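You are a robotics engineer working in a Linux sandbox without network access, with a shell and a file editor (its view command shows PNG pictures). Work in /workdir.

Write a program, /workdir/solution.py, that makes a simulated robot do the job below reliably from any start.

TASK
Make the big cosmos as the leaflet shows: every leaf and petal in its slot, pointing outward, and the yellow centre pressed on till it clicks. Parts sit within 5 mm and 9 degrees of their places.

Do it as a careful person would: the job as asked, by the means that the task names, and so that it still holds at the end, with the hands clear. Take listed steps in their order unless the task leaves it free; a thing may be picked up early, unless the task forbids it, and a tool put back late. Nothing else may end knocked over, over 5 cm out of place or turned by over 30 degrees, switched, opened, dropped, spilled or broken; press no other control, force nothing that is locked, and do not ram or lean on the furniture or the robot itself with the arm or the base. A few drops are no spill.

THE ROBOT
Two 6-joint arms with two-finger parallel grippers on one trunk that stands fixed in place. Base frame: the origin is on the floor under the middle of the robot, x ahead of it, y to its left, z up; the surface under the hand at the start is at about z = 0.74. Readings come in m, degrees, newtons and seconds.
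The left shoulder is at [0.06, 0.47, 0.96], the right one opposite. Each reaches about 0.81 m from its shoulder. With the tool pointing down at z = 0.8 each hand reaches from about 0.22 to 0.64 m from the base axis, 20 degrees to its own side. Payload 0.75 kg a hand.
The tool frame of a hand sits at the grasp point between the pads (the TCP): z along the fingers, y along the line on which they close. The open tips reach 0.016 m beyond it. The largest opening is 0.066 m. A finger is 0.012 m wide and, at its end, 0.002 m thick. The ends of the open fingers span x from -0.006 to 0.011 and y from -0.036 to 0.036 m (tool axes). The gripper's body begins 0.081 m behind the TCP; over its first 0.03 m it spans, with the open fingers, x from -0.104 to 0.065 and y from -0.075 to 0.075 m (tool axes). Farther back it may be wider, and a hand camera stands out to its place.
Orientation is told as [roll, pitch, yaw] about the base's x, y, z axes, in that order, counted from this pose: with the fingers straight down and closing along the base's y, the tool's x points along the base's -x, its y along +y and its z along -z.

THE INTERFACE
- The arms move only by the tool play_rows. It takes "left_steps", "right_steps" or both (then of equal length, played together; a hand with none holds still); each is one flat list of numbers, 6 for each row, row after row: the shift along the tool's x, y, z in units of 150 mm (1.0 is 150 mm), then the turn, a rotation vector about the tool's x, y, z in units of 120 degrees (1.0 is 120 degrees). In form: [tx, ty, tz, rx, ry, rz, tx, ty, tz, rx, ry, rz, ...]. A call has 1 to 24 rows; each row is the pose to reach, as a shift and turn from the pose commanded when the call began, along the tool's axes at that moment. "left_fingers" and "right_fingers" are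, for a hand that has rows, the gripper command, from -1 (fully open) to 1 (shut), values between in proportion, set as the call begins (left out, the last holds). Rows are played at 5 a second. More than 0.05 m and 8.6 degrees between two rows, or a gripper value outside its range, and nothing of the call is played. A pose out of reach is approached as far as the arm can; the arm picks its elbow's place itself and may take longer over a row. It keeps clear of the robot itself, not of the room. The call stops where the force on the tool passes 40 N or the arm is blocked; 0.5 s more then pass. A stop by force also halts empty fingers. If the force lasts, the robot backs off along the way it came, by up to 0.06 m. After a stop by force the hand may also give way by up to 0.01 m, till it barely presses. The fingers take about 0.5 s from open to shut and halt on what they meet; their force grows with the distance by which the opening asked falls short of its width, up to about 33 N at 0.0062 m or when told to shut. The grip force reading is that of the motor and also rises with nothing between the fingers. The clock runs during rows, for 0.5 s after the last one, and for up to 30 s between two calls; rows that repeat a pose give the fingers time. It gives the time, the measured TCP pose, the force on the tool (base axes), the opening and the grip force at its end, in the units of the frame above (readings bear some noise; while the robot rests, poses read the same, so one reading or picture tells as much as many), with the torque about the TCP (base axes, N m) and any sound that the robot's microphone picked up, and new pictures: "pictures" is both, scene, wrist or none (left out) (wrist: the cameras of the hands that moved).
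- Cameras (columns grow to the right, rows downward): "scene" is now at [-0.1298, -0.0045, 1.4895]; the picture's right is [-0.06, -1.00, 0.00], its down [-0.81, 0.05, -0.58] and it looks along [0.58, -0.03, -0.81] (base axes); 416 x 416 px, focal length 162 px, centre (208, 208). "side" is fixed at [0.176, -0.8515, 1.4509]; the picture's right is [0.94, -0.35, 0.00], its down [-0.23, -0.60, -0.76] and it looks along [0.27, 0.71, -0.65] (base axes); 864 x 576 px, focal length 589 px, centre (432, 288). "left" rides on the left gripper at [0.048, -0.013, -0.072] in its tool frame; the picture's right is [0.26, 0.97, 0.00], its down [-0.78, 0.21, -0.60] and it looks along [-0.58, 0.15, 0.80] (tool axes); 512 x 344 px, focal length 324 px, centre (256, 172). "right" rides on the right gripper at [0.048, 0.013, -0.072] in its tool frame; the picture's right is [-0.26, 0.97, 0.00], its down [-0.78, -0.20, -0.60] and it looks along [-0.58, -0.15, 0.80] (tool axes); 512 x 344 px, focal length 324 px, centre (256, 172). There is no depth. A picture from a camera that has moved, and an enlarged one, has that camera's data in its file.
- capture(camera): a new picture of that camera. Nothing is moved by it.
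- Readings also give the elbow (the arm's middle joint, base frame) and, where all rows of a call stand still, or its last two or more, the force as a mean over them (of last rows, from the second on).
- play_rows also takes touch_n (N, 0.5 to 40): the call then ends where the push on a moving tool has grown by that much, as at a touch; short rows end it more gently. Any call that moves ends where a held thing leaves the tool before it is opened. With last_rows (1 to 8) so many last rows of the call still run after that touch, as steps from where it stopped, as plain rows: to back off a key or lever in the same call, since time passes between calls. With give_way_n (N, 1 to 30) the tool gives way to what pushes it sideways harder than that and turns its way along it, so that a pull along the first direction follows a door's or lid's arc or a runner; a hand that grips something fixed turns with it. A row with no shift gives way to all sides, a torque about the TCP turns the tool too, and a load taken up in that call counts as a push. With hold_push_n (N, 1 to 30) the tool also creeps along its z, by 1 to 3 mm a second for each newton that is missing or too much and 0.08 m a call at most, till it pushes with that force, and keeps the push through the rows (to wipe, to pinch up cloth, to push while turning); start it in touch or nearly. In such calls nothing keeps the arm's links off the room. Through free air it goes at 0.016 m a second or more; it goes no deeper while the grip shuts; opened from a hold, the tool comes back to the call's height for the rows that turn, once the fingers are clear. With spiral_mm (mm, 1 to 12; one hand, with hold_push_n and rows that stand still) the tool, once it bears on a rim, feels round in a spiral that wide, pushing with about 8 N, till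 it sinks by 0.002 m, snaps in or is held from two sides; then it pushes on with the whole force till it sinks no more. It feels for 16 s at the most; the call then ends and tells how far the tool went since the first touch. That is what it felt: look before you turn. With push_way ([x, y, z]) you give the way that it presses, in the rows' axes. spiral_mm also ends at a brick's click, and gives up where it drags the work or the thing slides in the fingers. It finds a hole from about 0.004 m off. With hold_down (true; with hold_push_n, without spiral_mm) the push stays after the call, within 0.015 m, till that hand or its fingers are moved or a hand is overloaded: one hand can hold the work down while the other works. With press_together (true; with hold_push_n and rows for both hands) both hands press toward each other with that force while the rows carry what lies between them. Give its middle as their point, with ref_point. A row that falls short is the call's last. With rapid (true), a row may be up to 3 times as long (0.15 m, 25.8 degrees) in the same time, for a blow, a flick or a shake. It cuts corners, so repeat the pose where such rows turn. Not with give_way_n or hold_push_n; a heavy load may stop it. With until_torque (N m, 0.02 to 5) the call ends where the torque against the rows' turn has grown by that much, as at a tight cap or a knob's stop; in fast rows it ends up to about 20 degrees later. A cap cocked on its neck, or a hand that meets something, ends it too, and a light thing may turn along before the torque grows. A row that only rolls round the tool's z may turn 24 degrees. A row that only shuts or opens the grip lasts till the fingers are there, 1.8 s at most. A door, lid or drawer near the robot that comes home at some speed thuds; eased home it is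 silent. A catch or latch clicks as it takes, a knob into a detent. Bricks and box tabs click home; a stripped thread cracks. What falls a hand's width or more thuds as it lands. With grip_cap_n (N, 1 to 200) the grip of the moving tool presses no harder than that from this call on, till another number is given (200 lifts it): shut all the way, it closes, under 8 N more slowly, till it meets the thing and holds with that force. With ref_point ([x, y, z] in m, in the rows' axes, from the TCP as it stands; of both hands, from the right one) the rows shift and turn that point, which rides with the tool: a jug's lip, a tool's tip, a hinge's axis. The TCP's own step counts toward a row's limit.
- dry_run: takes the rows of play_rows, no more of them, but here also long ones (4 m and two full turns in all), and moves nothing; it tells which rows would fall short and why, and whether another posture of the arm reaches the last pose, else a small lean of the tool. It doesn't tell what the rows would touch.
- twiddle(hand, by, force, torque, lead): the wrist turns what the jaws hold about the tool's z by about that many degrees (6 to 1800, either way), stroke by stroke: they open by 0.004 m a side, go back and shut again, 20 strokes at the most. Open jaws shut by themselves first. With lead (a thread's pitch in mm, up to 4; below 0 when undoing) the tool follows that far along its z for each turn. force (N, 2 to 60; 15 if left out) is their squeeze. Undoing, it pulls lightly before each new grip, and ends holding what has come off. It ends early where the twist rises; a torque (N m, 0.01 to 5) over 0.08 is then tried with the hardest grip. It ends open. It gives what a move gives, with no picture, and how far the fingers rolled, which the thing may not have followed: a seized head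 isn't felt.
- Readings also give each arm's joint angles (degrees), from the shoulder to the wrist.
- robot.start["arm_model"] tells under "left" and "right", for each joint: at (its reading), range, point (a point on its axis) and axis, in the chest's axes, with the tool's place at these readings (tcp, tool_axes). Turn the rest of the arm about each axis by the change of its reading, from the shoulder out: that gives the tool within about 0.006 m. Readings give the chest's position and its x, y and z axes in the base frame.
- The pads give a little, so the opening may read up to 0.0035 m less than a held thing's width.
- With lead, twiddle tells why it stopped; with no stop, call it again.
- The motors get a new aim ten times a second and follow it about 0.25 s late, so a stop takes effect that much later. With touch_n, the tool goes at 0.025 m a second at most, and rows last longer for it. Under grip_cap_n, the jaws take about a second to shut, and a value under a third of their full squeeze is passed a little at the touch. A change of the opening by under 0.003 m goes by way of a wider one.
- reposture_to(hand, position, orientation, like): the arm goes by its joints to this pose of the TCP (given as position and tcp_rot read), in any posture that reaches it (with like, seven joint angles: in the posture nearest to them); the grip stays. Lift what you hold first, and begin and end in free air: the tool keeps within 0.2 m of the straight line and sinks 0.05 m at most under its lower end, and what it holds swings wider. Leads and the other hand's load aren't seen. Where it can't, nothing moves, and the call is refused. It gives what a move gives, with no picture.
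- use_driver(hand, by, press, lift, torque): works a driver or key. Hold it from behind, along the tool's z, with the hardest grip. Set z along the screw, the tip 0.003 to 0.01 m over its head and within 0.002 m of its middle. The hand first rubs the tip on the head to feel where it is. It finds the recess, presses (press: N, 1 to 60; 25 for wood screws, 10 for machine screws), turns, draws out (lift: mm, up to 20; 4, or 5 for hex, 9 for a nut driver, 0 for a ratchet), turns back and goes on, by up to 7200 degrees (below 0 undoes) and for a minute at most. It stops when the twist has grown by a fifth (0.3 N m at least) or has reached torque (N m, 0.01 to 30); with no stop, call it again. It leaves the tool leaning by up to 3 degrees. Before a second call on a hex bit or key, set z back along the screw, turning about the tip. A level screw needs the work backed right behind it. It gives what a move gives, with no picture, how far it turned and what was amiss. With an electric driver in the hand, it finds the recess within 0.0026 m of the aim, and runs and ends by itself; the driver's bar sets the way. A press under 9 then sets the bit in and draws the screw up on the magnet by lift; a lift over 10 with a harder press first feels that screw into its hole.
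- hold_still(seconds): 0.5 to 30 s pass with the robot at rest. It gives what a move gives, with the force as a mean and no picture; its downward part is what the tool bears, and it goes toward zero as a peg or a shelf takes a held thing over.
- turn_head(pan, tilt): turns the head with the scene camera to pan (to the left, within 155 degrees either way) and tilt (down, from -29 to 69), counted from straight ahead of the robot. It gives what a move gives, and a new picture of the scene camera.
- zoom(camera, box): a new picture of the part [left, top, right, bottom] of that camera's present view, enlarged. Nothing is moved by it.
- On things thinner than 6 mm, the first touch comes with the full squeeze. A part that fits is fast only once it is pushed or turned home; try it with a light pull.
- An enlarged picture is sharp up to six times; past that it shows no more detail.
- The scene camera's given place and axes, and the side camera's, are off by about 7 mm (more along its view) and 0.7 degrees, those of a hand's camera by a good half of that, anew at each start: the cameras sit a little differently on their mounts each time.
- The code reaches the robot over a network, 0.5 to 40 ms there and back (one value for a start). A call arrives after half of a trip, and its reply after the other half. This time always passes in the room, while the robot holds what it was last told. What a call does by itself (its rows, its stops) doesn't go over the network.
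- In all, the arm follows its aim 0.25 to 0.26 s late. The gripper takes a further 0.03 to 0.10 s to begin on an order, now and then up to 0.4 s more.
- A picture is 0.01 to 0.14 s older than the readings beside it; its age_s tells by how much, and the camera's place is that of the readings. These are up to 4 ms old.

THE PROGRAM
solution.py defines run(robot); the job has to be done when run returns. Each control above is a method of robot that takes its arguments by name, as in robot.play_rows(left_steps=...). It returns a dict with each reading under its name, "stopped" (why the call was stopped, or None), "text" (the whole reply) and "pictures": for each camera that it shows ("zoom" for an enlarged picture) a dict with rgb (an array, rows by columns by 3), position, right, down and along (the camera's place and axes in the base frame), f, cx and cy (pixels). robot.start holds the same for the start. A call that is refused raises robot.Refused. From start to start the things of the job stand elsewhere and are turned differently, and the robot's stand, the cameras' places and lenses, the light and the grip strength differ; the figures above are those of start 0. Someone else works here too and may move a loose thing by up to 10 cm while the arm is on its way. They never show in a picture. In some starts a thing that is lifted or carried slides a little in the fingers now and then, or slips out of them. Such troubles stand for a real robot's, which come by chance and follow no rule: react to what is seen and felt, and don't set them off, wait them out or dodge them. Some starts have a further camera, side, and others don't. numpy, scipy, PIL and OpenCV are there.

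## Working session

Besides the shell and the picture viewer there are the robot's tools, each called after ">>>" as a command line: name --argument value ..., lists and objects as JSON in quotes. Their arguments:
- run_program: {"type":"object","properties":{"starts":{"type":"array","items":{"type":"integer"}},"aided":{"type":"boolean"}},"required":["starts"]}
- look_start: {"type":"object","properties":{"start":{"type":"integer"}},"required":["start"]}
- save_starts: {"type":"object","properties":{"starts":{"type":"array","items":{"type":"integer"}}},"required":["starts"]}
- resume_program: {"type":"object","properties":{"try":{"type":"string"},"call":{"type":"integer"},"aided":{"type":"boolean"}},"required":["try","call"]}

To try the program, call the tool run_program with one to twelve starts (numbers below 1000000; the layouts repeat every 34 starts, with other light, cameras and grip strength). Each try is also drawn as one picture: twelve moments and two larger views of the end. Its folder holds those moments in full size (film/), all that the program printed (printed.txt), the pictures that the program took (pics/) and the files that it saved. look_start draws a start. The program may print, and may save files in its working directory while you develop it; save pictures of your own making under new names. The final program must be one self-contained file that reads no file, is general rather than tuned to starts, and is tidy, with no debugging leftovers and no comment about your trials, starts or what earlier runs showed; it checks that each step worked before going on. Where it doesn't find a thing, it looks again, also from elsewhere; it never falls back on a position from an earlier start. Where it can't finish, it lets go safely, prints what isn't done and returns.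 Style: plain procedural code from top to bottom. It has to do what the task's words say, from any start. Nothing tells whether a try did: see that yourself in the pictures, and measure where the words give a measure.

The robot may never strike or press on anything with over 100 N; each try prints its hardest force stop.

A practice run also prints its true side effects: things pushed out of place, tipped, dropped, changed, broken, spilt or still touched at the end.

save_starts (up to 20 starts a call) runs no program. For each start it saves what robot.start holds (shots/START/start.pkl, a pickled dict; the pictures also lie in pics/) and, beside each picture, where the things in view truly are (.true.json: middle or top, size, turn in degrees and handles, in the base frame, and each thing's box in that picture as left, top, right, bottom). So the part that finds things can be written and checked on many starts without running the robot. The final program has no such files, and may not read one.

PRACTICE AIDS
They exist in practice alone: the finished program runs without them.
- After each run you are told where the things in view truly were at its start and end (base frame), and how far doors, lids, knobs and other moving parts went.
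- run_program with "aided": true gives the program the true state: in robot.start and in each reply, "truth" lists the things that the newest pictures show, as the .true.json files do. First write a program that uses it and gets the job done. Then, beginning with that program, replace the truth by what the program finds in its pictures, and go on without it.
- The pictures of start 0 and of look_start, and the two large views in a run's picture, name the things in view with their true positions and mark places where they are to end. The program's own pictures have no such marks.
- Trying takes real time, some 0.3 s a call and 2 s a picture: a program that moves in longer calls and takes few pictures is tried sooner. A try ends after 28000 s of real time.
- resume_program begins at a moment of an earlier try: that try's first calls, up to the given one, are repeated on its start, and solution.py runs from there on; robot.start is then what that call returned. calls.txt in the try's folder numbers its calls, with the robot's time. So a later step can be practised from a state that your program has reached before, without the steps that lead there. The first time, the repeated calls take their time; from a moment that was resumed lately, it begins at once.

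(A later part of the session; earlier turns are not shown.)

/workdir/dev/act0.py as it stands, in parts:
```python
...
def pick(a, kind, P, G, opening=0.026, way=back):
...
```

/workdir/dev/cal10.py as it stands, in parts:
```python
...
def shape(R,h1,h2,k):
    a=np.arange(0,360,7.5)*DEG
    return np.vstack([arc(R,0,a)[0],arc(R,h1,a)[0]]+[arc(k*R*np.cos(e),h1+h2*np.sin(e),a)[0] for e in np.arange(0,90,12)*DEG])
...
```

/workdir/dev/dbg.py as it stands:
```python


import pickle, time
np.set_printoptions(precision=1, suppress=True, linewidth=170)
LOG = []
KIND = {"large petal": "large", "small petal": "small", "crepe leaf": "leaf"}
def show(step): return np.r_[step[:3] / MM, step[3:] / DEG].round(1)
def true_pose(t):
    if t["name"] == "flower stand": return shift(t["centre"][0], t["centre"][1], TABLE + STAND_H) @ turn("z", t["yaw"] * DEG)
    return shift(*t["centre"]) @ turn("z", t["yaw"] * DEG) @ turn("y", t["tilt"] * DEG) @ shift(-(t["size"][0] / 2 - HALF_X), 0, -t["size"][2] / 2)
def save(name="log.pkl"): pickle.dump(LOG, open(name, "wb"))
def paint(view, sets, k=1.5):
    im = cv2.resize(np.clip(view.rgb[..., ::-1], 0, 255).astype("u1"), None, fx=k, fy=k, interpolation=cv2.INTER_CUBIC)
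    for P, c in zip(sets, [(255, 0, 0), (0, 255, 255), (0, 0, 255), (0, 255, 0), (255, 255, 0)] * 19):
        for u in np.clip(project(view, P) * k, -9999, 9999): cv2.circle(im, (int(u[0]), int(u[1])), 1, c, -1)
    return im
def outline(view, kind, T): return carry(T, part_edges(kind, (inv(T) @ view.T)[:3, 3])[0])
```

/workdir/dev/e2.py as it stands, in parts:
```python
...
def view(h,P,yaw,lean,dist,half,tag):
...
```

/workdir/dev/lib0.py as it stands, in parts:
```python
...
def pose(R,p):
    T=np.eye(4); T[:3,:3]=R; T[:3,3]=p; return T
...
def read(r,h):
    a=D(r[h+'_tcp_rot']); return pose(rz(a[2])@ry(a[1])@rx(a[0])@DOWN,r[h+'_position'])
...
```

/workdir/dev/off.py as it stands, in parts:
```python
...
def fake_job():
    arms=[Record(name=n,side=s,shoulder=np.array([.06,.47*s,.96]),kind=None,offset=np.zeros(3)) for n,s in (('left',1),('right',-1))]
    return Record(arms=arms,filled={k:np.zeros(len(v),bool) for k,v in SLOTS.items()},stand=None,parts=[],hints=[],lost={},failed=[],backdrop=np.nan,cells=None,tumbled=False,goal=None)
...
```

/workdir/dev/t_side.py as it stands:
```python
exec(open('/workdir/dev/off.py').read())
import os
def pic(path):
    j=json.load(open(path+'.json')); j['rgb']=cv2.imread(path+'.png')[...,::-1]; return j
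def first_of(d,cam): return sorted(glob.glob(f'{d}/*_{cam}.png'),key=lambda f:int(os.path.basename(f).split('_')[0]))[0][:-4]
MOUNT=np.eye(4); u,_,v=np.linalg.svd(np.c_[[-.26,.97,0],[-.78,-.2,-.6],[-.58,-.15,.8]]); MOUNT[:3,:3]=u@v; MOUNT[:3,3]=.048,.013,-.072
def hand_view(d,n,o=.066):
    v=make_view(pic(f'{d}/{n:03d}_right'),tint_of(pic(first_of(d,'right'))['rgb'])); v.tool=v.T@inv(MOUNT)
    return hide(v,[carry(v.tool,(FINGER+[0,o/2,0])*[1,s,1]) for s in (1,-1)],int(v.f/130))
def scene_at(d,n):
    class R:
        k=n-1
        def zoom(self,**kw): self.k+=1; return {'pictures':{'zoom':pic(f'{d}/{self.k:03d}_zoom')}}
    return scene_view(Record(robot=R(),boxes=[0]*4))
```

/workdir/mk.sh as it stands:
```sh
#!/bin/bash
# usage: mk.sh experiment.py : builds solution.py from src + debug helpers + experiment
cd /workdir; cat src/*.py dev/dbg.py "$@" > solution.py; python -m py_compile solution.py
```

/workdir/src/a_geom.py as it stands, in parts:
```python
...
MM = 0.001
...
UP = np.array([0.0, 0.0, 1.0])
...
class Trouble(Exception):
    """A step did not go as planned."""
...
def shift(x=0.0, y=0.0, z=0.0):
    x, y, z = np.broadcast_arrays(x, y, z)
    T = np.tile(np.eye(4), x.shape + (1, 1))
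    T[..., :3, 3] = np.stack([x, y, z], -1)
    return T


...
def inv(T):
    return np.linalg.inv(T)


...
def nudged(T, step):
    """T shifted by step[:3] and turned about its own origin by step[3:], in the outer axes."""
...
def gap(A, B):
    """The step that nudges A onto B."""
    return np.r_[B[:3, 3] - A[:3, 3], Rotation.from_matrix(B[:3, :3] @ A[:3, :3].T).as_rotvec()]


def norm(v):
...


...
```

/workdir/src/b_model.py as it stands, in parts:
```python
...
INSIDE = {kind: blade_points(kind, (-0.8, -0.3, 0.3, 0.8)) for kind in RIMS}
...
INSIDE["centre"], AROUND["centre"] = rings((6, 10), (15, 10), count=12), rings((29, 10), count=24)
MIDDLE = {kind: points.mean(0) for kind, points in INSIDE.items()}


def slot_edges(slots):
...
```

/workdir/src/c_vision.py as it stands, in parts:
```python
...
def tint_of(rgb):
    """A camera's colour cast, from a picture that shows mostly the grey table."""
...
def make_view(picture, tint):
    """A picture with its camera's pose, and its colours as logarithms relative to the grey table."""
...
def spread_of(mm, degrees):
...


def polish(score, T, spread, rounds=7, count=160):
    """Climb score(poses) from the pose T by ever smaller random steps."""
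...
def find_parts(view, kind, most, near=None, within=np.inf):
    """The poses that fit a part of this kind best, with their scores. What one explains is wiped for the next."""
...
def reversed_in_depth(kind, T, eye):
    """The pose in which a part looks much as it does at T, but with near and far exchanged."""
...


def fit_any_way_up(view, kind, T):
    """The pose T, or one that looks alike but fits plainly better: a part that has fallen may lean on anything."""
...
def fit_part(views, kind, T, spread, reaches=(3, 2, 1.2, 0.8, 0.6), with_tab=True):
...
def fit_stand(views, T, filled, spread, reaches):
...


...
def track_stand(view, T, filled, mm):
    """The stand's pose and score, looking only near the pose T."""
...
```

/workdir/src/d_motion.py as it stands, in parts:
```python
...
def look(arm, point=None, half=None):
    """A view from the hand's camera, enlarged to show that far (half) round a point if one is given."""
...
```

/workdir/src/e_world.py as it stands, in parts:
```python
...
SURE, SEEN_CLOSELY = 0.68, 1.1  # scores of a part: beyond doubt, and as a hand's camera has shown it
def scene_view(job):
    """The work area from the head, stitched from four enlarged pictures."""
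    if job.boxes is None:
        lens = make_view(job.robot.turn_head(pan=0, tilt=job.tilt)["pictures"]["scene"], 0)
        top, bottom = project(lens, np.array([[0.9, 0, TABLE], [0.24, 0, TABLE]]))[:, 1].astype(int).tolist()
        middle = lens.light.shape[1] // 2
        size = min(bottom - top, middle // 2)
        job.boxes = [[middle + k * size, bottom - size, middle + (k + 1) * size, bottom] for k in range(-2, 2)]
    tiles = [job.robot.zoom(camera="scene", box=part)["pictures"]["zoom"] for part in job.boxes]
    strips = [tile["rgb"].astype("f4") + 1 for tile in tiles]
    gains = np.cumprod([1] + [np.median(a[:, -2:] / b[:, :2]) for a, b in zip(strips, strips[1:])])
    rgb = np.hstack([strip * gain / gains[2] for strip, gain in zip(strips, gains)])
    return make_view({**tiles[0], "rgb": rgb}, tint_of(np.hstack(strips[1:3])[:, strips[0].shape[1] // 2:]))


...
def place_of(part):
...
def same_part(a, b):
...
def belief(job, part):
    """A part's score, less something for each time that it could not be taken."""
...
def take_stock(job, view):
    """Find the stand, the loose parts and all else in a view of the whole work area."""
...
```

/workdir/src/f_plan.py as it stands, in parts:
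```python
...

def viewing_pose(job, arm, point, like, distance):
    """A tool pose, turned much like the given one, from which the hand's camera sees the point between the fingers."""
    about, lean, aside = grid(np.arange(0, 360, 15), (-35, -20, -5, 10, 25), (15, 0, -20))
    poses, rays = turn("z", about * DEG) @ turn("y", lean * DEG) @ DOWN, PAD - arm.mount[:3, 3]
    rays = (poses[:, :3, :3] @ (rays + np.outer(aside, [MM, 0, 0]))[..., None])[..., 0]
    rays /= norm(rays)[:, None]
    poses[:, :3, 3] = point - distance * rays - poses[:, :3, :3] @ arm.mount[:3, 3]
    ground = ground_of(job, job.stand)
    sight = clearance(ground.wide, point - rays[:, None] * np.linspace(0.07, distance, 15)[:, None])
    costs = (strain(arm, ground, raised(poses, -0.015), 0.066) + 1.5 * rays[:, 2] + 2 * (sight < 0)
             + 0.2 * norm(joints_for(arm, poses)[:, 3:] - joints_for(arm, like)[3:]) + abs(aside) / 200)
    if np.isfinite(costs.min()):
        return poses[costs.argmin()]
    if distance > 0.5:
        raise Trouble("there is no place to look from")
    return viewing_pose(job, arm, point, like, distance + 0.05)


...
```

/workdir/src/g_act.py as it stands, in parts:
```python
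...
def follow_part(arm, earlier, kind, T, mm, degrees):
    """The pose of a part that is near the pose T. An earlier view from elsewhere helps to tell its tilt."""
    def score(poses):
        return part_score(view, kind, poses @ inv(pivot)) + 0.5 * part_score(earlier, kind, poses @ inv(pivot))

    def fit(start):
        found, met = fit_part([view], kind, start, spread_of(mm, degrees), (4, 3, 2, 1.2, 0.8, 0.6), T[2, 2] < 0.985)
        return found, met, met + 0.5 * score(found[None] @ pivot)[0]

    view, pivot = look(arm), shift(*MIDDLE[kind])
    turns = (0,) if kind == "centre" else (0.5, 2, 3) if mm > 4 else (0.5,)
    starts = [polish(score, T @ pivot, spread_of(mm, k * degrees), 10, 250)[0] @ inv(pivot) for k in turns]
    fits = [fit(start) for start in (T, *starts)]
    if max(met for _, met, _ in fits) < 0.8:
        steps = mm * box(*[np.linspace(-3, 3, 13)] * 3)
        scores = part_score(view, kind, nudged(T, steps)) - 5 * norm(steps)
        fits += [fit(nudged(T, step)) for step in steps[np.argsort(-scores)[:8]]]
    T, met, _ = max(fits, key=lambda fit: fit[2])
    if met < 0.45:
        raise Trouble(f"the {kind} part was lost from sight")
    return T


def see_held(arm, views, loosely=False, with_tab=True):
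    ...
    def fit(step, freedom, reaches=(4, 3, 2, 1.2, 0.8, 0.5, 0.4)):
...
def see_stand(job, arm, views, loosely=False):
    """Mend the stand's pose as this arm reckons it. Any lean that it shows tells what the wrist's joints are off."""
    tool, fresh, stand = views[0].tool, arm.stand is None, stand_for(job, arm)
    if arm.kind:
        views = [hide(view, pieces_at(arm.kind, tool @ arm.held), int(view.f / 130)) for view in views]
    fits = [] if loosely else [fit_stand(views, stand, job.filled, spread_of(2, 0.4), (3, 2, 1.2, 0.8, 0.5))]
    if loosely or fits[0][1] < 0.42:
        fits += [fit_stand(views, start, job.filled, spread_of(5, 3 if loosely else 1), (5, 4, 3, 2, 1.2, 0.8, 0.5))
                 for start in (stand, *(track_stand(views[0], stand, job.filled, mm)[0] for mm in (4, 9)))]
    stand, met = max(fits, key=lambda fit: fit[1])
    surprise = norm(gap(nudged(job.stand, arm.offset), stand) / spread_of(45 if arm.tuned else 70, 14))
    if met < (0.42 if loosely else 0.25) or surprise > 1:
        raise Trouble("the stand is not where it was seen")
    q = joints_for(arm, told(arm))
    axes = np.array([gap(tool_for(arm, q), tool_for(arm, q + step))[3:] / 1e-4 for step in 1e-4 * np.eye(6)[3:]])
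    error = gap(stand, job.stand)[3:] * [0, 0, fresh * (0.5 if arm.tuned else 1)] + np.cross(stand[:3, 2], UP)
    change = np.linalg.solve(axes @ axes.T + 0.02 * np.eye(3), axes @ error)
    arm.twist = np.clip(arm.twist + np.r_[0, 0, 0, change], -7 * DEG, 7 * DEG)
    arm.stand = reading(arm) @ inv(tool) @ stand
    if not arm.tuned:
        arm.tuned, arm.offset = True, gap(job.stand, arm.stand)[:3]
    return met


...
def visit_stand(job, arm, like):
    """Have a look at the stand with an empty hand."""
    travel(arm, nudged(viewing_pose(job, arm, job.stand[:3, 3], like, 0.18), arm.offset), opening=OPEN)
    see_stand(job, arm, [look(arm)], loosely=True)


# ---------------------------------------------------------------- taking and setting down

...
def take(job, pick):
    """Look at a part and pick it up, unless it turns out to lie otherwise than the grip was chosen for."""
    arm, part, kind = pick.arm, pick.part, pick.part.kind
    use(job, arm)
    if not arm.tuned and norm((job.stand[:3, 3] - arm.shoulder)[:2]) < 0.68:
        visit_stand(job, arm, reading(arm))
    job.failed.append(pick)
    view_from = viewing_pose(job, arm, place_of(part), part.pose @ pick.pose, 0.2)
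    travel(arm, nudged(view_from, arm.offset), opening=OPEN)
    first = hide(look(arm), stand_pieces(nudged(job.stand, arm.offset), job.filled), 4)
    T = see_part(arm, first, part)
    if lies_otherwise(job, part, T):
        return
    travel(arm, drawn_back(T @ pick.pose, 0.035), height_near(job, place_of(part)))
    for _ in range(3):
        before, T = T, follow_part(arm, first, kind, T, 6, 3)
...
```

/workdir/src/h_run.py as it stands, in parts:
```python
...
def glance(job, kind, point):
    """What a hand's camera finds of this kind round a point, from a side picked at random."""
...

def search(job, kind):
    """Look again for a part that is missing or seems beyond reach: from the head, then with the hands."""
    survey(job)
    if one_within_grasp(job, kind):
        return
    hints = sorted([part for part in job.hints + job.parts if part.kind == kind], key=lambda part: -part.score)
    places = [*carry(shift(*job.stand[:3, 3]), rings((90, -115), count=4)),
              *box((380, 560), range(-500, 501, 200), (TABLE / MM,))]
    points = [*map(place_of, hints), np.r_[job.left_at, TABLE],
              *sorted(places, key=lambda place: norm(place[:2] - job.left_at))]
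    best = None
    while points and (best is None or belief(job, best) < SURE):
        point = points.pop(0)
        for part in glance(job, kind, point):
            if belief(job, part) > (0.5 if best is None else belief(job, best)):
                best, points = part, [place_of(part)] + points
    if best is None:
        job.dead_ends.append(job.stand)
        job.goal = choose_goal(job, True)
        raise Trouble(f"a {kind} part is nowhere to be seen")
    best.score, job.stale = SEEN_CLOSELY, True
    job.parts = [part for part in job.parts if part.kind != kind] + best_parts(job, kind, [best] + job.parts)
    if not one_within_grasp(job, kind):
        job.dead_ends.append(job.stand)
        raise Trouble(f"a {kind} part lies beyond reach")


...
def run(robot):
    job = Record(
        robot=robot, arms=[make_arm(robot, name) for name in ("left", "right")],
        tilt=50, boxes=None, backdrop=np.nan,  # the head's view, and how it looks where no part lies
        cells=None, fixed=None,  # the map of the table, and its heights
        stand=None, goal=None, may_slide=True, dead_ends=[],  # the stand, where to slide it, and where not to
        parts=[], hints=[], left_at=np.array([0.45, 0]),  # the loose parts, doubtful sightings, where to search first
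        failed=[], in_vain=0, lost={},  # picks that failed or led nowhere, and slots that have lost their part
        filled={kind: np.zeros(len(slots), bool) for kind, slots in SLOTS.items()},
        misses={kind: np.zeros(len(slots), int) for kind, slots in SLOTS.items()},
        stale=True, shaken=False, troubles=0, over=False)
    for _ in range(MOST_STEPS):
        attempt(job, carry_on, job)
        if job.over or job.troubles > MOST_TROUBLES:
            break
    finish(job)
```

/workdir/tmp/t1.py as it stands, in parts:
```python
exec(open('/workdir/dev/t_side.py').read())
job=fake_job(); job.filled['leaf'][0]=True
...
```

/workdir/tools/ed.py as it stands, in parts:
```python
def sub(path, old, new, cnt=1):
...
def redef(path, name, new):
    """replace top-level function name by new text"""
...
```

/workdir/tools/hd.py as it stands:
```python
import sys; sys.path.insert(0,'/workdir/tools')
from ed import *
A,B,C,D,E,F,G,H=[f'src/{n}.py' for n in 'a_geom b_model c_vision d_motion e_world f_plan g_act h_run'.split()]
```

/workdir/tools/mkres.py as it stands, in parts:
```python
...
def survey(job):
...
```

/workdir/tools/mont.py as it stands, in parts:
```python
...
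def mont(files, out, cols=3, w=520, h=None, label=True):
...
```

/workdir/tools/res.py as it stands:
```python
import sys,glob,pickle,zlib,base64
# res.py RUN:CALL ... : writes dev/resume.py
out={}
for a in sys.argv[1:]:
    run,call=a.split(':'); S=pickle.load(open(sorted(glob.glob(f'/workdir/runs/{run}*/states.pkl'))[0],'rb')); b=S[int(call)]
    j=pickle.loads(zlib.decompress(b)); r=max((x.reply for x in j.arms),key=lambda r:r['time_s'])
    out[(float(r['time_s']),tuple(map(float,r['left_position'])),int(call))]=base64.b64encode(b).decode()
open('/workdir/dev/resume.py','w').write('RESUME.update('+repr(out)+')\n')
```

```bash
cd /workdir; grep -n "def track_stand" -A12 src/c_vision.py; cp -r src keep/src_037; cp tools/hd.py tmp/e15.py; cat >> tmp/e15.py <<'E'
# view a blade from a side on which it shows
sub(F,'''def viewing_pose(job, arm, point, like, distance):
    """A tool pose, turned much like the given one, from which the hand's camera sees the point between the fingers."""
''','''def viewing_pose(job, arm, point, like, distance, facing=UP):
    """A tool pose, turned much like the given one, from which the hand's camera sees the point between the fingers.

    A surface there that is facing the given way is not to be seen edge-on.
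    """
''')
sub(F,'''+ abs(aside) / 200)
''','''+ abs(aside) / 200
             + 3 * np.maximum(0.5 - abs(rays @ facing), 0))
''')
sub(F,"like, distance + 0.05)","like, distance + 0.05, facing)")
sub(B,'''MIDDLE = {kind: points.mean(0) for kind, points in INSIDE.items()}
''','''MIDDLE = {kind: points.mean(0) for kind, points in INSIDE.items()}
FACING = {kind: np.linalg.svd(points - MIDDLE[kind])[2][2] for kind, points in INSIDE.items()}
''')
sub(G,"part.pose @ pick.pose, 0.2)","part.pose @ pick.pose, 0.2, part.pose[:3, :3] @ FACING[kind])")
# second view tells near from far
sub(G,'''        fits += [fit(nudged(T, step)) for step in steps[np.argsort(-scores)[:8]]]
    T, met, _ = max(fits, key=lambda fit: fit[2])
''','''        fits += [fit(nudged(T, step)) for step in steps[np.argsort(-scores)[:8]]]
    if kind != "centre" and max(met for _, met, _ in fits) < 0.6:  # the earlier view may have mistaken near for far
        other = reversed_in_depth(kind, T, earlier.T[:3, 3]) @ pivot
        others = [fit(polish(score, other, spread_of(mm, 6), 10, 250)[0] @ inv(pivot)) for _ in range(4)]
        fits += [(found, met, rating) for found, met, rating in others if met > 0.6]
    T, met, _ = max(fits, key=lambda fit: fit[2])
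''')
# search
sub(H,'''def search(job, kind):
    """Look again for a part that is missing or seems beyond reach: from the head, then with the hands."""
    survey(job)
''','''def confirmed(job, part):
    """Whether a sighting is beyond doubt, or shows again at a second glance."""
    return part.score > SURE or any(same_part(part, other) and other.score > 0.45
                                    for other in glance(job, part.kind, place_of(part)))


def search(job, kind):
    """Look again for a part that is missing or seems beyond reach: from the head, then with the hands."""
    def trust(part):
        return 0.5 if part is None else max(belief(job, part), part.score - SURE + 0.5)

    survey(job)
''')
sub(H,"while points and (best is None or belief(job, best) < SURE):","while points and trust(best) < SURE:")
sub(H,"if belief(job, part) > (0.5 if best is None else belief(job, best)):","if trust(part) > trust(best) and confirmed(job, part):")
# head camera far off
sub(G,'''    see_stand(job, arm, [look(arm)], loosely=True)


# ---''','''    first = not any(other.tuned for other in job.arms)
    see_stand(job, arm, [look(arm)], loosely=True)
    if first and norm(arm.offset[:2]) > 0.025:
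        mend_head(job, arm.stand)
        raise Trouble("the head's view was too far off to plan by")


def mend_head(job, stand):
    """Shift the head's view so that it shows the stand at this pose, and forget what it has shown so far."""
    survey(job)
    job.head_shift = shift(*gap(job.stand, stand)[:2])
    job.stand, job.cells, job.parts, job.failed = None, None, [], []
    for arm in job.arms:
        arm.offset[:2] = 0


# ---''')
sub(G,'''        fits += [fit_stand(views, start, job.filled, spread_of(5, 3 if loosely else 1), (5, 4, 3, 2, 1.2, 0.8, 0.5))
                 for start in (stand, *(track_stand(views[0], stand, job.filled, mm)[0] for mm in (4, 9)))]
''','''        ranges = (4, 9) if arm.tuned else (4, 9, 16, 25)
        fits += [fit_stand(views, start, job.filled, spread_of(5, 3 if loosely else 1), (5, 4, 3, 2, 1.2, 0.8, 0.5))
                 for start in (stand, *(track_stand(views[0], stand, job.filled, mm)[0] for mm in ranges))]
''')
sub(E,'''    return make_view({**tiles[0], "rgb": rgb}, tint_of(np.hstack(strips[1:3])[:, strips[0].shape[1] // 2:]))
''','''    view = make_view({**tiles[0], "rgb": rgb}, tint_of(np.hstack(strips[1:3])[:, strips[0].shape[1] // 2:]))
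    view.T = job.head_shift @ view.T
    return view
''')
sub(H,"        tilt=50, boxes=None, backdrop=np.nan,","        tilt=50, boxes=None, head_shift=np.eye(4), backdrop=np.nan,")
sub('dev/t_side.py',"boxes=[0]*4","boxes=[0]*4,head_shift=np.eye(4)")
sub('dev/off.py',"boxes=[0]*4","boxes=[0]*4,head_shift=np.eye(4)")
E
python tmp/e15.py; ls keep/p2053 | grep -E "(right|left).png" | sort -n | head -8 | tr '\n' ' '; cat > tmp/t3.py <<'E'
exec(open('/workdir/dev/t_side.py').read())
print({k:(v*100).round() for k,v in FACING.items()})
d='keep/p2053'; job=fake_job(); take_stock(job,scene_at(d,5)); print(job.stand[:3,3]/MM)
ns=sorted(int(os.path.basename(f)[:3]) for f in glob.glob(d+'/*_right.png'))[1:4]
for n in ns:
    v=hand_view(d,n)
    for mm in (4,9,16,25):
        t0=time.time()
        r=[fit_stand([v],track_stand(v,job.stand,job.filled,mm)[0],job.filled,spread_of(5,3),(5,4,3,2,1.2,.8,.5)) for _ in range(5)]
        print(n,mm,[round(m,2) for _,m in r],max(r,key=lambda t:t[1])[0][:3,3]/MM,round((time.time()-t0)/5,2))
d='keep/p2055'; ims=[]
for a,b in ((1083,1085),(1083,1087),(1693,1695)):
  for rep in range(3):
    v=hand_view(d,a); T=fit_any_way_up(v,'small',find_parts(v,'small',1)[0][0]); w=hand_view(d,b); look=lambda arm:w
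    try: F=follow_part(None,v,'small',T,6,3); print(a,b,(T[2,:3]*100).round(),(F[2,:3]*100).round(),round(fit_part([w],'small',F,spread_of(1,1),(.6,))[1],2))
    except Trouble as e: print(a,b,e); F=T
    ims.append(paint(w,[outline(w,'small',F),outline(w,'small',T)],1))
mont(ims,'tmp/a.png',3,450)
E
python tmp/t3.py
```

```text
377:def track_stand(view, T, filled, mm):
378-    """The stand's pose and score, looking only near the pose T."""
379-    return polish(lambda poses: stand_score(view, poses, filled), T, spread_of(mm, (1.5, 1.5, 2.5)), 8, 250)
380-
381-
382-def find_stand(view, filled):
383-    """The stand's pose and score, looking everywhere."""
384-    pixels = np.argwhere(colour(view, "disc")[::2, ::2] > 0.6)[:, ::-1] * 2 + 0.5
385-    places = np.unique(np.round(cast(view, pixels, TABLE + STAND_H)[:, :2] / 0.004), axis=0) * 0.004
386-    places = places[(places[:, 0] > 0.2) & (places[:, 0] < 0.8)]
387-    if not len(places):
388-        return None, 0.0
389-    poses = shift(*places.T, TABLE + STAND_H)
000_left.png 000_right.png 011_right.png 021_right.png 031_right.png 033_right.png 036_right.png 038_right.png {'large': array([-19.,   0.,  98.]), 'small': array([-45.,   0.,  89.]), 'leaf': array([ 29.,   0., -96.]), 'centre': array([  0.,   0., 100.])}
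[568.9 -99.  865. ]
11 4 [0.12, 0.12, 0.14, 0.11, 0.13] [582.6 -95.9 854.3] 0.04
11 9 [0.12, 0.12, 0.11, 0.12, 0.15] [576.5 -89.4 858.7] 0.04
11 16 [0.09, 0.13, 0.08, 0.12, 0.11] [578.8 -94.1 858. ] 0.04
11 25 [0.08, 0.11, 0.87, 0.26, 0.11] [ 501.3 -142.1  858.5] 0.03
21 4 [0.13, 0.15, 0.12, 0.11, 0.14] [574.1 -94.5 865.2] 0.03
21 9 [0.16, 0.1, 0.13, 0.18, 0.06] [ 552.2 -106.   863.9] 0.04
21 16 [0.95, 0.09, 0.11, 0.11, 0.08] [ 501.3 -144.3  858.9] 0.04
21 25 [0.94, 0.95, 0.12, 0.94, 0.12] [ 501.3 -144.3  858.8] 0.04
31 4 [0.13, 0.15, 0.18, 0.2, 0.15] [575.  -98.1 864.7] 0.04
31 9 [0.06, 0.13, 0.13, 0.07, 0.11] [ 570.8 -107.6  836.2] 0.04
31 16 [0.11, 0.97, 0.97, 0.97, 0.11] [ 501.  -143.9  858.2] 0.04
31 25 [0.97, 0.97, 0.97, 0.97, 0.97] [ 501.  -143.9  858.2] 0.04
1083 1085 [-61.  73.  30.] [37. 93. -7.] 0.79
1083 1085 [-61.  73.  30.] [ 37.  92. -11.] 0.76
1083 1085 [-62.  73.  29.] [ 42.  89. -20.] 0.61
1083 1087 [-64.  72.  27.] [ 39.  91. -11.] 0.67
1083 1087 [-65.  72.  26.] [37. 92. -7.] 0.71
1083 1087 [-62.  73.  28.] [ 39.  91. -12.] 0.64
1693 1695 [36. 93.  3.] [41. 91.  8.] 0.9
1693 1695 [-58.  54.  61.] [40. 91.  7.] 0.89
1693 1695 [-37.  69.  62.] [40. 91.  7.] 0.88
```

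View /workdir/tmp/a.png

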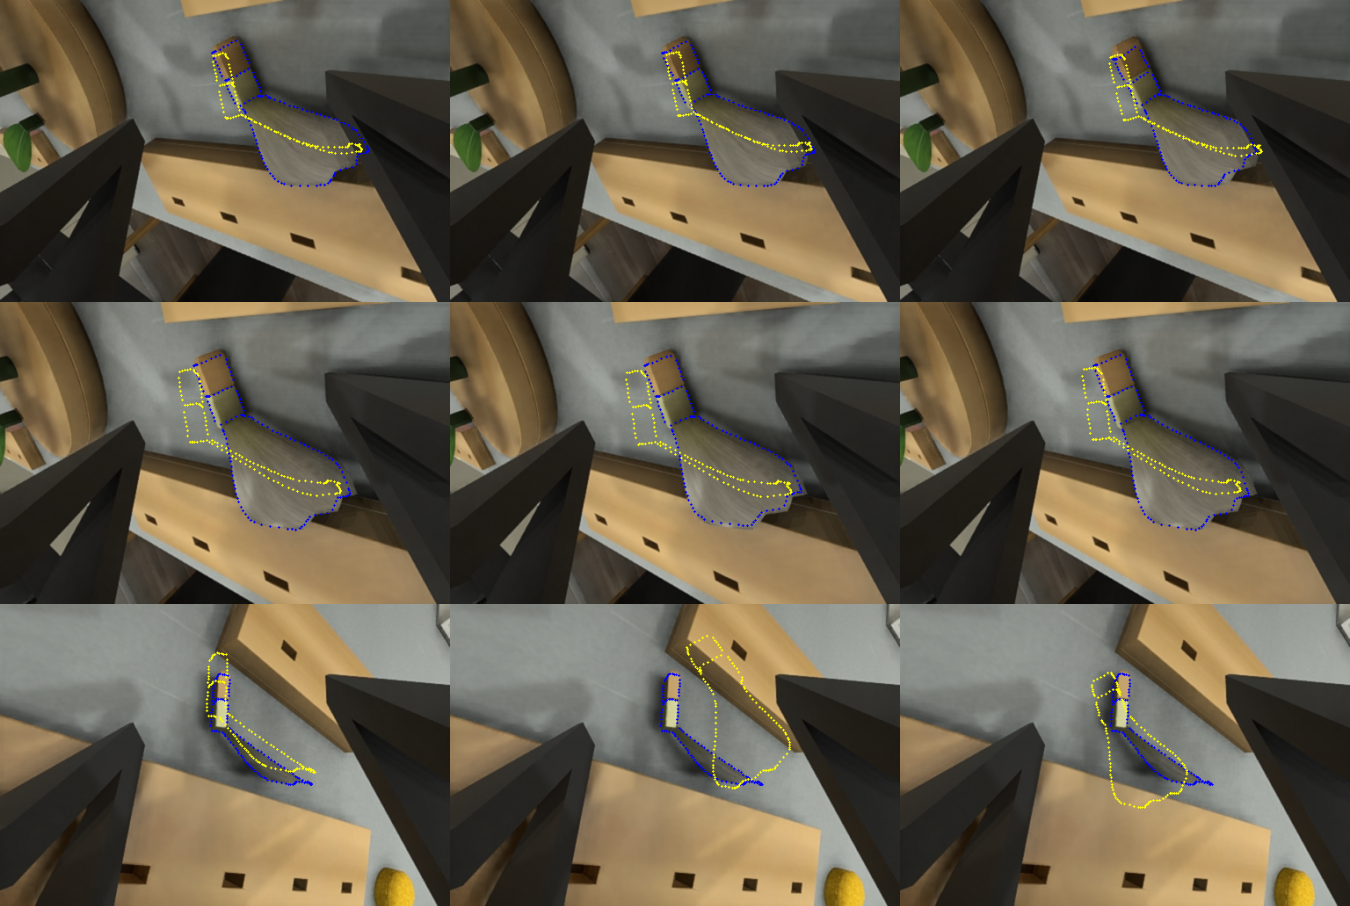

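```bash
cd /workdir; cp tools/hd.py tmp/e16.py; cat >> tmp/e16.py <<'E'
sub(G,"ranges = (4, 9) if arm.tuned else (4, 9, 16, 25)","ranges = (4, 9) if any(other.tuned for other in job.arms) else (4, 9, 16, 25, 25)")
E
python tmp/e16.py; python tools/mkres.py 2055 "dict(small=[3],centre=[0])" 330 1; echo 'LIMIT.update(phase="centre")' >> dev/res.py; ./mk.sh dev/trace.py dev/res.py
```

```text
(no output)
```

>>> resume_program --try "040_start2055" --call 1006

```text
start 2055: the program ran to its end; ended at 1664 s after 185 calls; force stops 0; side effects: none; picture: runs/044_start2055/film.png
truly, at the start (base frame, m): flower stand middle [0.613, -0.051, 0.816], turned -111.0 degrees; large petal middle [0.457, 0.357, 0.767], turned 1.0 degrees; large petal middle [0.458, 0.287, 0.767], turned 1.0 degrees; large petal middle [0.459, 0.217, 0.767], turned 1.0 degrees; large petal middle [0.46, 0.147, 0.767], turned 1.0 degrees; large petal middle [0.67, 0.383, 0.742], turned -55.0 degrees; large petal middle [0.732, 0.257, 0.742], turned -86.0 degrees; large petal middle [0.444, 0.001, 0.742], turned -119.0 degrees; large petal middle [0.598, 0.142, 0.767], turned 0.0 degrees; small petal middle [0.461, -0.412, 0.744], turned 86.0 degrees; small petal middle [0.671, -0.53, 0.742], turned -70.0 degrees; small petal middle [0.457, -0.096, 0.742], turned 106.0 degrees; small petal middle [0.414, -0.329, 0.752], turned 14.0 degrees; small petal middle [0.519, -0.541, 0.742], turned -64.0 degrees; crepe leaf middle [0.647, -0.202, 0.742], turned 82.0 degrees; crepe leaf middle [0.596, -0.383, 0.744], turned 98.0 degrees
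truly, at the end (base frame, m): flower stand middle [0.53, -0.095, 0.816], turned 147.0 degrees; large petal middle [0.482, -0.169, 0.872], turned -123.0 degrees; large petal middle [0.616, -0.077, 0.872], turned 12.0 degrees; large petal middle [0.578, -0.021, 0.872], turned 57.0 degrees; large petal middle [0.511, -0.009, 0.872], turned 102.0 degrees; large petal middle [0.604, -0.143, 0.872], turned -33.0 degrees; large petal middle [0.455, -0.047, 0.872], turned 147.0 degrees; large petal middle [0.443, -0.114, 0.872], turned -168.0 degrees; large petal middle [0.548, -0.182, 0.872], turned -78.0 degrees; small petal middle [0.562, -0.135, 0.877], turned -51.0 degrees; small petal middle [0.527, -0.045, 0.877], turned 93.0 degrees; small petal middle [0.577, -0.077, 0.877], turned 21.0 degrees; small petal middle [0.502, -0.138, 0.877], turned -123.0 degrees; small petal middle [0.481, -0.083, 0.877], turned 165.0 degrees; crepe leaf middle [0.467, -0.012, 0.781], turned 127.0 degrees; crepe leaf middle [0.631, -0.119, 0.781], turned -13.0 degrees
```

```bash
cd /workdir; cut -c1-300 $(ls -d runs/04[3-9]_start2055 | tail -1)/dev.txt | head -60; echo 'LIMIT.update(phase="large", secs=420)' > tmp/lim2.py; ./mk.sh dev/trace.py tmp/lim2.py
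```

```text
[7s/1340] SURVEY #0 stand [523. -96.] 147 sm0.63 ce0.74  @9
[7s/1340] SEARCH small 
[11s/1340] SURVEY #1 stand [523. -96.] 147 sm0.64 ce0.74
   glance [351. 429. 757.] #2 [0.5, 0.35]
   glance [351. 429. 757.] #3 [0.35, 0.34]
   glance [ 745. -717.  753.] #4 [0.53]
   glance [ 746. -644.  757.] #5 []
   glance [ 725. -594.  758.] #6 [0.54, 0.39]
   glance [ 760. -603.  786.] #7 [0.49]
   glance [450.   0. 740.] #8 [0.52, 0.45]
   glance [ 484. -127.  788.] #9 [0.46]
   glance [523.  -6. 750.] #10 [0.6, 0.55]
   glance [756. 119. 756.] #11 [0.57, 0.5]
   glance [685.  65. 761.] #12 [0.54, 0.52]
   glance [433. -96. 750.] #13 [0.62, 0.44]
   glance [ 466. -282.  759.] #14 [0.75, 0.42]
   glance [ 380. -100.  740.] #15 [0.24]
   glance [380. 100. 740.] #16 [0.49, 0.42]
   glance [ 560. -100.  740.] #17 [0.43]
   glance [560. 100. 740.] #18 [0.46, 0.27]
   glance [613. -96. 750.] #19 [0.58, 0.59]
   glance [631.  24. 758.] #20 [0.59, 0.53]
   glance [523.  53. 789.] #21 [0.5, 0.4]
   glance [ 523. -186.  750.] #22 [0.46, 0.45]
   glance [ 380. -300.  740.] #23 [0.71, 0.42]
[152s/1540] SURVEY #24 stand [523. -96.] 147 sm1.10 ce0.85  @87
[154s/1540] TAKE right small [ 492. -276.] up[36 92  6] grip55 61[33.6  2.8 49.9] askew0 cost4.27 w0.388 stand #25 0.78 [ 5.1 -1.   0.8  0.1] tw[-3.7  0.3  4.7] see #26 [0.71] [19.  0.  0.  2.  4. -8.] fol #27 0.81 [-2. -2. -4. -2. -8.  8.] fol #28 0.69 [ 2. -0.  4.  3. -3.  1.] at [-2.2  0.5 -2.4] 
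[177s/1567] SET DOWN risk2.5 held #30 0.77  d [0.7 0.5 0.  1.6]  [ 525. -475.  742.] -150
[201s/1588] SURVEY #31 stand [523. -96.] 147 sm0.95 ce0.77  @119
[202s/1588] TAKE right small [ 494. -455.] up[ 50   0 -86] grip24 -169[ 0.4  0.  16.2] askew0 cost2.16 w0.571 see #32 [0.99] [-6. -4.  1. -1.  2. -1.] fol #33 0.67 [ 1. -3. -2. -0. -5.  0.] fol #34 0.69 [-0.  1.  3.  0. -1. -0.] at [ 0.8 -0.7  0.6] shut10.7 held #35 0.88 -175[ 3.4 -0.1 15. ] d [-4.8
[215s/1602] SET DOWN risk1.0 held #36 0.88  d [-0.1 -0.1  0.5  0.2]  [ 450. -500.  742.] 60
[237s/1623] SURVEY #37 stand [523. -96.] 147 sm1.01 ce0.74  @146
[237s/1623] TAKE right small [ 437. -483.] up[-69   1  71] grip8 -34[-1.5  0.  20. ] askew0 cost0.02 w0.410 see #38 [0.95] [-5. -5. -4. -2.  0. -2.] fol #39 0.87 [ 2.  0.  2.  0. -0. -0.] fol #40 0.86 [ 0. -0.  0.  0.  0.  0.] at [ 0.2 -0.6  1.1] shut10.7 held #41 1.0 -35[ 1.2 -0.3 18.3] d [ 1.   0.
[253s/1639] INSERT small 3 w0.512 held #42 0.98  d [ 1.  -0.1  0.2  2.7]  stand #43 0.67 [ 0.8 -4.9 -1.3 -0.1] tw[-3.7  0.   4.8] held #44 0.95  d [-0.5 -0.3  1.8 -1.4]  stand #46 0.52 [ 1.2 -0.8 -0.6 -0.1]  
    PUSH from [-0.3  1.9  7.5]  sunk [-1.6  0.3 -0.9] 4x held #47 0.76  d [ 0.3  0.1  0.1 -0.4]  => True [  0.6  -0.  -15. ]  stand #48 0.57 [-0.3 -0.3  0.3  0.3]  SEAT #49 [0.88, 0.87, 0.34, 0.34] proud 0.2 
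[288s/1663] SURVEY #50 stand [524. -96.] 147 ce0.75
[288s/1663] END 
```

>>> run_program --starts '[2053]'

```text
start 2053: the program ran to its end; ended at 254 s after 201 calls; force stops 0; side effects: none; picture: runs/045_start2053/film.png
truly, at the start (base frame, m): flower stand middle [0.525, -0.088, 0.816], turned 169.0 degrees; large petal middle [0.369, -0.064, 0.742], turned -87.0 degrees; large petal middle [0.339, 0.232, 0.752], turned 86.0 degrees; large petal middle [0.345, 0.377, 0.745], turned 23.0 degrees; large petal middle [0.41, 0.134, 0.767], turned 1.0 degrees; large petal middle [0.544, 0.364, 0.767], turned 1.0 degrees; large petal middle [0.545, 0.294, 0.767], turned 1.0 degrees; large petal middle [0.546, 0.224, 0.767], turned 1.0 degrees; large petal middle [0.531, 0.093, 0.742], turned -148.0 degrees; small petal middle [0.319, -0.336, 0.742], turned -114.0 degrees; small petal middle [0.392, -0.25, 0.772], turned 0.0 degrees; small petal middle [0.583, -0.221, 0.742], turned -165.0 degrees; small petal middle [0.401, -0.373, 0.752], turned -126.0 degrees; small petal middle [0.345, -0.493, 0.742], turned -88.0 degrees; crepe leaf middle [0.517, -0.481, 0.742], turned 9.0 degrees; crepe leaf middle [0.718, -0.269, 0.742], turned 137.0 degrees
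truly, at the end (base frame, m): flower stand middle [0.575, -0.114, 0.816], turned -40.0 degrees; large petal middle [0.369, -0.064, 0.742], turned -87.0 degrees; large petal middle [0.339, 0.232, 0.752], turned 86.0 degrees; large petal middle [0.345, 0.377, 0.745], turned 23.0 degrees; large petal middle [0.41, 0.134, 0.767], turned 1.0 degrees; large petal middle [0.544, 0.364, 0.767], turned 1.0 degrees; large petal middle [0.545, 0.294, 0.767], turned 1.0 degrees; large petal middle [0.546, 0.224, 0.767], turned 1.0 degrees; large petal middle [0.531, 0.093, 0.742], turned -148.0 degrees; small petal middle [0.319, -0.336, 0.742], turned -114.0 degrees; small petal middle [0.392, -0.25, 0.772], turned 0.0 degrees; small petal middle [0.583, -0.221, 0.742], turned -165.0 degrees; small petal middle [0.401, -0.373, 0.752], turned -126.0 degrees; small petal middle [0.345, -0.493, 0.742], turned -88.0 degrees; crepe leaf middle [0.626, -0.205, 0.781], turned -60.0 degrees; crepe leaf middle [0.478, -0.078, 0.781], turned 160.0 degrees
the head's view was too far off to plan by
```

```bash
cd /workdir; cut -c1-260 $(ls -d runs/04[1-9]_start2053 | tail -1)/dev.txt | head -50
```

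```text
[11s/8] SURVEY #0 stand [569. -99.] 169 le0.99 le0.94 la1.00 la1.00 la0.94 la0.93 la0.93 la0.93 la0.93 la0.91 sm0.98 sm0.93 sm0.91 sm0.89 sm0.88 ce0.92  @7
[13s/8] SLIDE to [ 539. -123.] -116 stand #1 0.98 [-44.9  14.9  -3.5  -0. ] tw[ 2.8  0.1 -0.2] 
[23s/24] SURVEY #2 stand [569. -99.] 169 le0.98 le0.94 la1.02 la1.01 la0.95 la0.95 la0.94 la0.93 la0.93 la0.92 sm0.98 sm0.92 sm0.91 sm0.90 sm0.89 ce0.98
  !! the head's view was too far off to plan by [0.98] {'stand': 0.99, 'part': 1.0, 'track': 2.34} #3
[28s/24] SURVEY #4 stand [524. -84.] 169 le0.99 le0.92 la1.00 la0.95 la0.95 la0.94 la0.93 la0.93 la0.93 la0.87 sm0.97 sm0.97 sm0.92 sm0.90 sm0.89 ce0.98  @18
[30s/24] SLIDE to [502. -78.] -155 stand #5 1.0 [ 0.1  0.1 -0.8 -0. ] tw[ 2.7  0.  -0.2] stand #6 0.93 [0.7 2.1 5.2 0.2] tw[ 2.9  0.3 -0.4] at [ 1.1 -0.3 -0.1] shut15.6 
[56s/56] SURVEY #7 stand [502. -81.] -161 le0.99 le0.93 la1.00 la0.98 la0.95 la0.94 la0.93 la0.93 la0.93 la0.91 sm0.97 sm0.92 sm0.92 sm0.91 sm0.90 ce0.98  @37
[56s/56] TAKE right leaf [ 473. -498.] up[-53  -3  84] grip8 -34[-1.5  0.  20. ] askew0 cost1.05 w0.418 see #8 [1.0] [ 0.  7.  3.  1.  2. -1.] fol #9 0.94 [-1.  2. -1.  0. -0. -0.] fol #10 0.96 [-0.  1. -0.  0. -0. -0.] at [ 0.3 -0.6  0.1] shut10.8 held #11 0.
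[67s/70] SET DOWN risk0.0 held #12 0.87  d [ 0.1 -0.1 -0.2  0.1]  [ 425. -425.  742.] -60  @58
[80s/84] TAKE right leaf [ 425. -425.] up[-55   0  82] grip58 5f[33.  0. 37.] askew0 cost0.13 w0.471 see #13 [0.99] [ 3. -1.  3. -1. -1. -0.] fol #14 0.54 [-7. -2. -6.  1.  2. -0.] fol #15 0.67 [-0. -0. -0. -0. -0.  0.] fol #16 0.94 [-0. -0.  0.  0. -0.  0.] a
[99s/104] INSERT leaf 0 w0.507 held #18 0.89  d [-0.8  0.5 -1.2 -3.3]  stand #19 1.0 [ 5.3 -2.   3.3  0.1] tw[ 3.1  0.1 -0.3] held #20 0.89  d [ 0.1 -0.  -0.1  0.1]  stand #22 0.94 [-0.5 -0.3  0.2  0. ]  held #23 0.91  d [-0. -0.  0. -0.]  stand #24 0.87 [-0.1
    PUSH from [-0.1 -0.3  8.9]  sunk [ 2.1 -0.3 -1.6] 5x held #25 0.89  d [-2.7 -0.2 -1.6 -3.5]  => False [-0.6 -0.2  0. ]  held #26 0.89  d [-0.2  0.  -0.1 -0.3]  stand #28 0.97 [-0.5 -0.6 -0.1 -0.4]  held #29 0.89  d [ 0. -0.  0.  0.]  stand #30 0.94 [ 0.5  
    PUSH from [ 1.2  0.6 11.4]  sunk [ 1.7 -0.2 -3.4] 1x held #31 0.89  d [-0.2  0.  -0.2 -0.3]  held #32 0.89  d [ 0.  0. -0.  0.]  held #33 0.87  d [-0.5 -0.1 -0.5 -0.7]  => True [  0.3  -1.5 -13.2]  stand #34 0.89 [ 0.6  0.1  0.5 -0.5]  SEAT #35 [0.93, 0.93
[140s/131] SLIDE to [ 574. -110.] -29 stand #36 1.0 [-0.9  0.5 -1.7  0.1] tw[ 2.7  0.1 -0.3] stand #37 0.94 [0.9 2.1 7.3 0.1] tw[ 2.8  0.4 -0.5] at [-0.3  1.4  1.1] shut15.4 
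      [[ [] aim [ 53.1  50.1  44.9 -37.9  81.7  90.8] lag [-0.1 -4.1  1.4 -0.3 -1.1 -0.8] sag [ 0.  -1.2  0.5  0.  -0.5  0.5] ]] 
[169s/164] SURVEY #38 stand [ 575. -113.] -39 le0.85 la1.00 la1.00 la0.95 la0.95 la0.93 la0.93 la0.93 la0.92 sm0.97 sm0.96 sm0.93 sm0.91 sm0.90 ce0.92  @131
[170s/164] TAKE right leaf [ 761. -303.] up[-60  -9  78] grip6 -24[-2.  0. 20.] askew30 cost2.93 w0.583 see #39 [0.98] [-4.  6.  2. -0.  6.  1.] fol #40 0.86 [-2. -1. -2. -1. -1. -0.] fol #41 0.85 [ 0.  0.  0. -0. -0. -0.] at [0.3 0.1 0.6] shut10.8 held #42 0.
[186s/187] SET DOWN risk0.0 held #43 0.85  d [ 0.1 -0.1 -0.2  0.1]  [ 450. -450.  742.] -60  @154
[201s/206] TAKE right leaf [ 450. -450.] up[-55   0  82] grip59 12f[33.  0. 37.] askew0 cost0.20 w0.517 see #44 [0.98] [ 0. -2.  2. -3. -2.  0.] fol #45 0.91 [-6. -2. -5.  3.  3. -0.] fol #46 0.52 [-1.  0.  0.  0.  0.  0.] fol #47 0.74 [-0.  0.  0. -0.  0. -0.
[217s/226] INSERT leaf 1 w0.558 held #49 0.91  d [-0.1 -0.   0.1 -0.2]  stand #50 1.0 [ 7.8 -1.   5.3  0.2] tw[ 3.   0.2 -0.3] held #51 0.91  d [0.2 0.1 0.  0.2]  stand #53 0.84 [-0.1  0.6 -0.2 -0.3]  held #54 0.91  d [ 0.  0. -0. -0.]  stand #55 0.8 [ 0.  -0.
    PUSH from [-0.3 -1.  10.2]  sunk [ 1.8  0.6 -1.5] 5x held #56 0.91  d [-0.  0. -0. -0.]  held #57 0.91  d [ 0.  -0.  -0.1  0. ]  held #58 0.91  d [-0.1  0.1  0.  -0.1]  => True [  0.   -4.2 -12.3]  stand #59 0.9 [ 1.5  1.8  0.  -1.2]  SEAT #60 [0.9, 0.9, 0
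[254s/254] SURVEY #61 stand [ 577. -111.] -40 la1.02 la1.00 la0.95 la0.94 la0.94 la0.93 la0.92 la0.92 sm0.96 sm0.95 sm0.93 sm0.90 sm0.90 ce0.98
[254s/254] END 
```

```bash
cd /workdir; cp tools/hd.py tmp/e17.py; cat >> tmp/e17.py <<'E'
redef(H,'confirmed','''def confirmed(job, part):
    """The sightings that can be relied on, once a doubtful one has had a second glance."""
    if part.score > SURE:
        return [part]
    again = glance(job, part.kind, place_of(part))
    same = [other for other in again if same_part(part, other) and other.score > 0.45]
    return [other for other in again if other.score > SURE] + ([part, *same] if same else [])
''')
sub(H,'''        point = points.pop(0)
        for part in glance(job, kind, point):
            if trust(part) > trust(best) and confirmed(job, part):
                best, points = part, [place_of(part)] + points
''','''        for part in glance(job, kind, points.pop(0)):
            if trust(part) > trust(best):
                best = max([best, *confirmed(job, part)], key=trust)
''')
sub(H,'''    def trust(part):
        return 0.5''','''    def trust(part):  # failed tries never rule out a part that is plainly seen
        return 0.5''')
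E
python tmp/e17.py; sed -n '/^def confirmed/,/^def recover/p' src/h_run.py; python tools/mkres.py 2055 "dict(small=[3],centre=[0])" 330 2; echo 'LIMIT.update(phase="centre")' >> dev/res.py; ./mk.sh dev/trace.py dev/res.py
```

```text
def confirmed(job, part):
    """The sightings that can be relied on, once a doubtful one has had a second glance."""
    if part.score > SURE:
        return [part]
    again = glance(job, part.kind, place_of(part))
    same = [other for other in again if same_part(part, other) and other.score > 0.45]
    return [other for other in again if other.score > SURE] + ([part, *same] if same else [])


def search(job, kind):
    """Look again for a part that is missing or seems beyond reach: from the head, then with the hands."""
    def trust(part):  # failed tries never rule out a part that is plainly seen
        return 0.5 if part is None else max(belief(job, part), part.score - SURE + 0.5)

    survey(job)
    if one_within_grasp(job, kind):
        return
    hints = sorted([part for part in job.hints + job.parts if part.kind == kind], key=lambda part: -part.score)
    places = [*carry(shift(*job.stand[:3, 3]), rings((90, -115), count=4)),
              *box((380, 560), range(-500, 501, 200), (TABLE / MM,))]
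    points = [*map(place_of, hints), np.r_[job.left_at, TABLE],
              *sorted(places, key=lambda place: norm(place[:2] - job.left_at))]
    best = None
    while points and trust(best) < SURE:
        for part in glance(job, kind, points.pop(0)):
            if trust(part) > trust(best):
                best = max([best, *confirmed(job, part)], key=trust)
    if best is None:
        job.dead_ends.append(job.stand)
        job.goal = choose_goal(job, True)
        raise Trouble(f"a {kind} part is nowhere to be seen")
    best.score, job.stale = SEEN_CLOSELY, True
    job.parts = [part for part in job.parts if part.kind != kind] + best_parts(job, kind, [best] + job.parts)
    if not one_within_grasp(job, kind):
        job.dead_ends.append(job.stand)
        raise Trouble(f"a {kind} part lies beyond reach")


def recover(job):
```

>>> resume_program --try "040_start2055" --call 1006

```text
start 2055: the program ran to its end; ended at 1721 s after 219 calls; force stops 1, the hardest at 40 N; side effects: none; picture: runs/046_start2055/film.png
truly, at the start (base frame, m): flower stand middle [0.613, -0.051, 0.816], turned -111.0 degrees; large petal middle [0.457, 0.357, 0.767], turned 1.0 degrees; large petal middle [0.458, 0.287, 0.767], turned 1.0 degrees; large petal middle [0.459, 0.217, 0.767], turned 1.0 degrees; large petal middle [0.46, 0.147, 0.767], turned 1.0 degrees; large petal middle [0.67, 0.383, 0.742], turned -55.0 degrees; large petal middle [0.732, 0.257, 0.742], turned -86.0 degrees; large petal middle [0.444, 0.001, 0.742], turned -119.0 degrees; large petal middle [0.598, 0.142, 0.767], turned 0.0 degrees; small petal middle [0.461, -0.412, 0.744], turned 86.0 degrees; small petal middle [0.671, -0.53, 0.742], turned -70.0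 degrees; small petal middle [0.457, -0.096, 0.742], turned 106.0 degrees; small petal middle [0.414, -0.329, 0.752], turned 14.0 degrees; small petal middle [0.519, -0.541, 0.742], turned -64.0 degrees; crepe leaf middle [0.647, -0.202, 0.742], turned 82.0 degrees; crepe leaf middle [0.596, -0.383, 0.744], turned 98.0 degrees
truly, at the end (base frame, m): flower stand middle [0.519, -0.098, 0.816], turned 147.0 degrees; large petal middle [0.471, -0.172, 0.872], turned -123.0 degrees; large petal middle [0.606, -0.08, 0.872], turned 12.0 degrees; large petal middle [0.567, -0.024, 0.872], turned 57.0 degrees; large petal middle [0.501, -0.012, 0.872], turned 102.0 degrees; large petal middle [0.593, -0.147, 0.872], turned -33.0 degrees; large petal middle [0.445, -0.05, 0.872], turned 147.0 degrees; large petal middle [0.433, -0.116, 0.872], turned -168.0 degrees; large petal middle [0.537, -0.185, 0.872], turned -78.0 degrees; small petal middle [0.55, -0.138, 0.877], turned -51.0 degrees; small petal middle [0.515, -0.048, 0.878], turned 93.0 degrees; small petal middle [0.567, -0.08, 0.877], turned 21.0 degrees; small petal middle [0.492, -0.141, 0.877], turned -123.0 degrees; small petal middle [0.47, -0.085, 0.877], turned 165.0 degrees; crepe leaf middle [0.457, -0.015, 0.781], turned 127.0 degrees; crepe leaf middle [0.62, -0.122, 0.781], turned -13.0 degrees
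the right arm was stopped: stopped in row 4 (right hand): the held thing left the tool; the commanded pose is now the measured one
the right arm was stopped: stopped in row 1 (right hand): the force on the tool passed its limit at 40 N (the readings are from after the stop); the commanded pose is now the measured one
```

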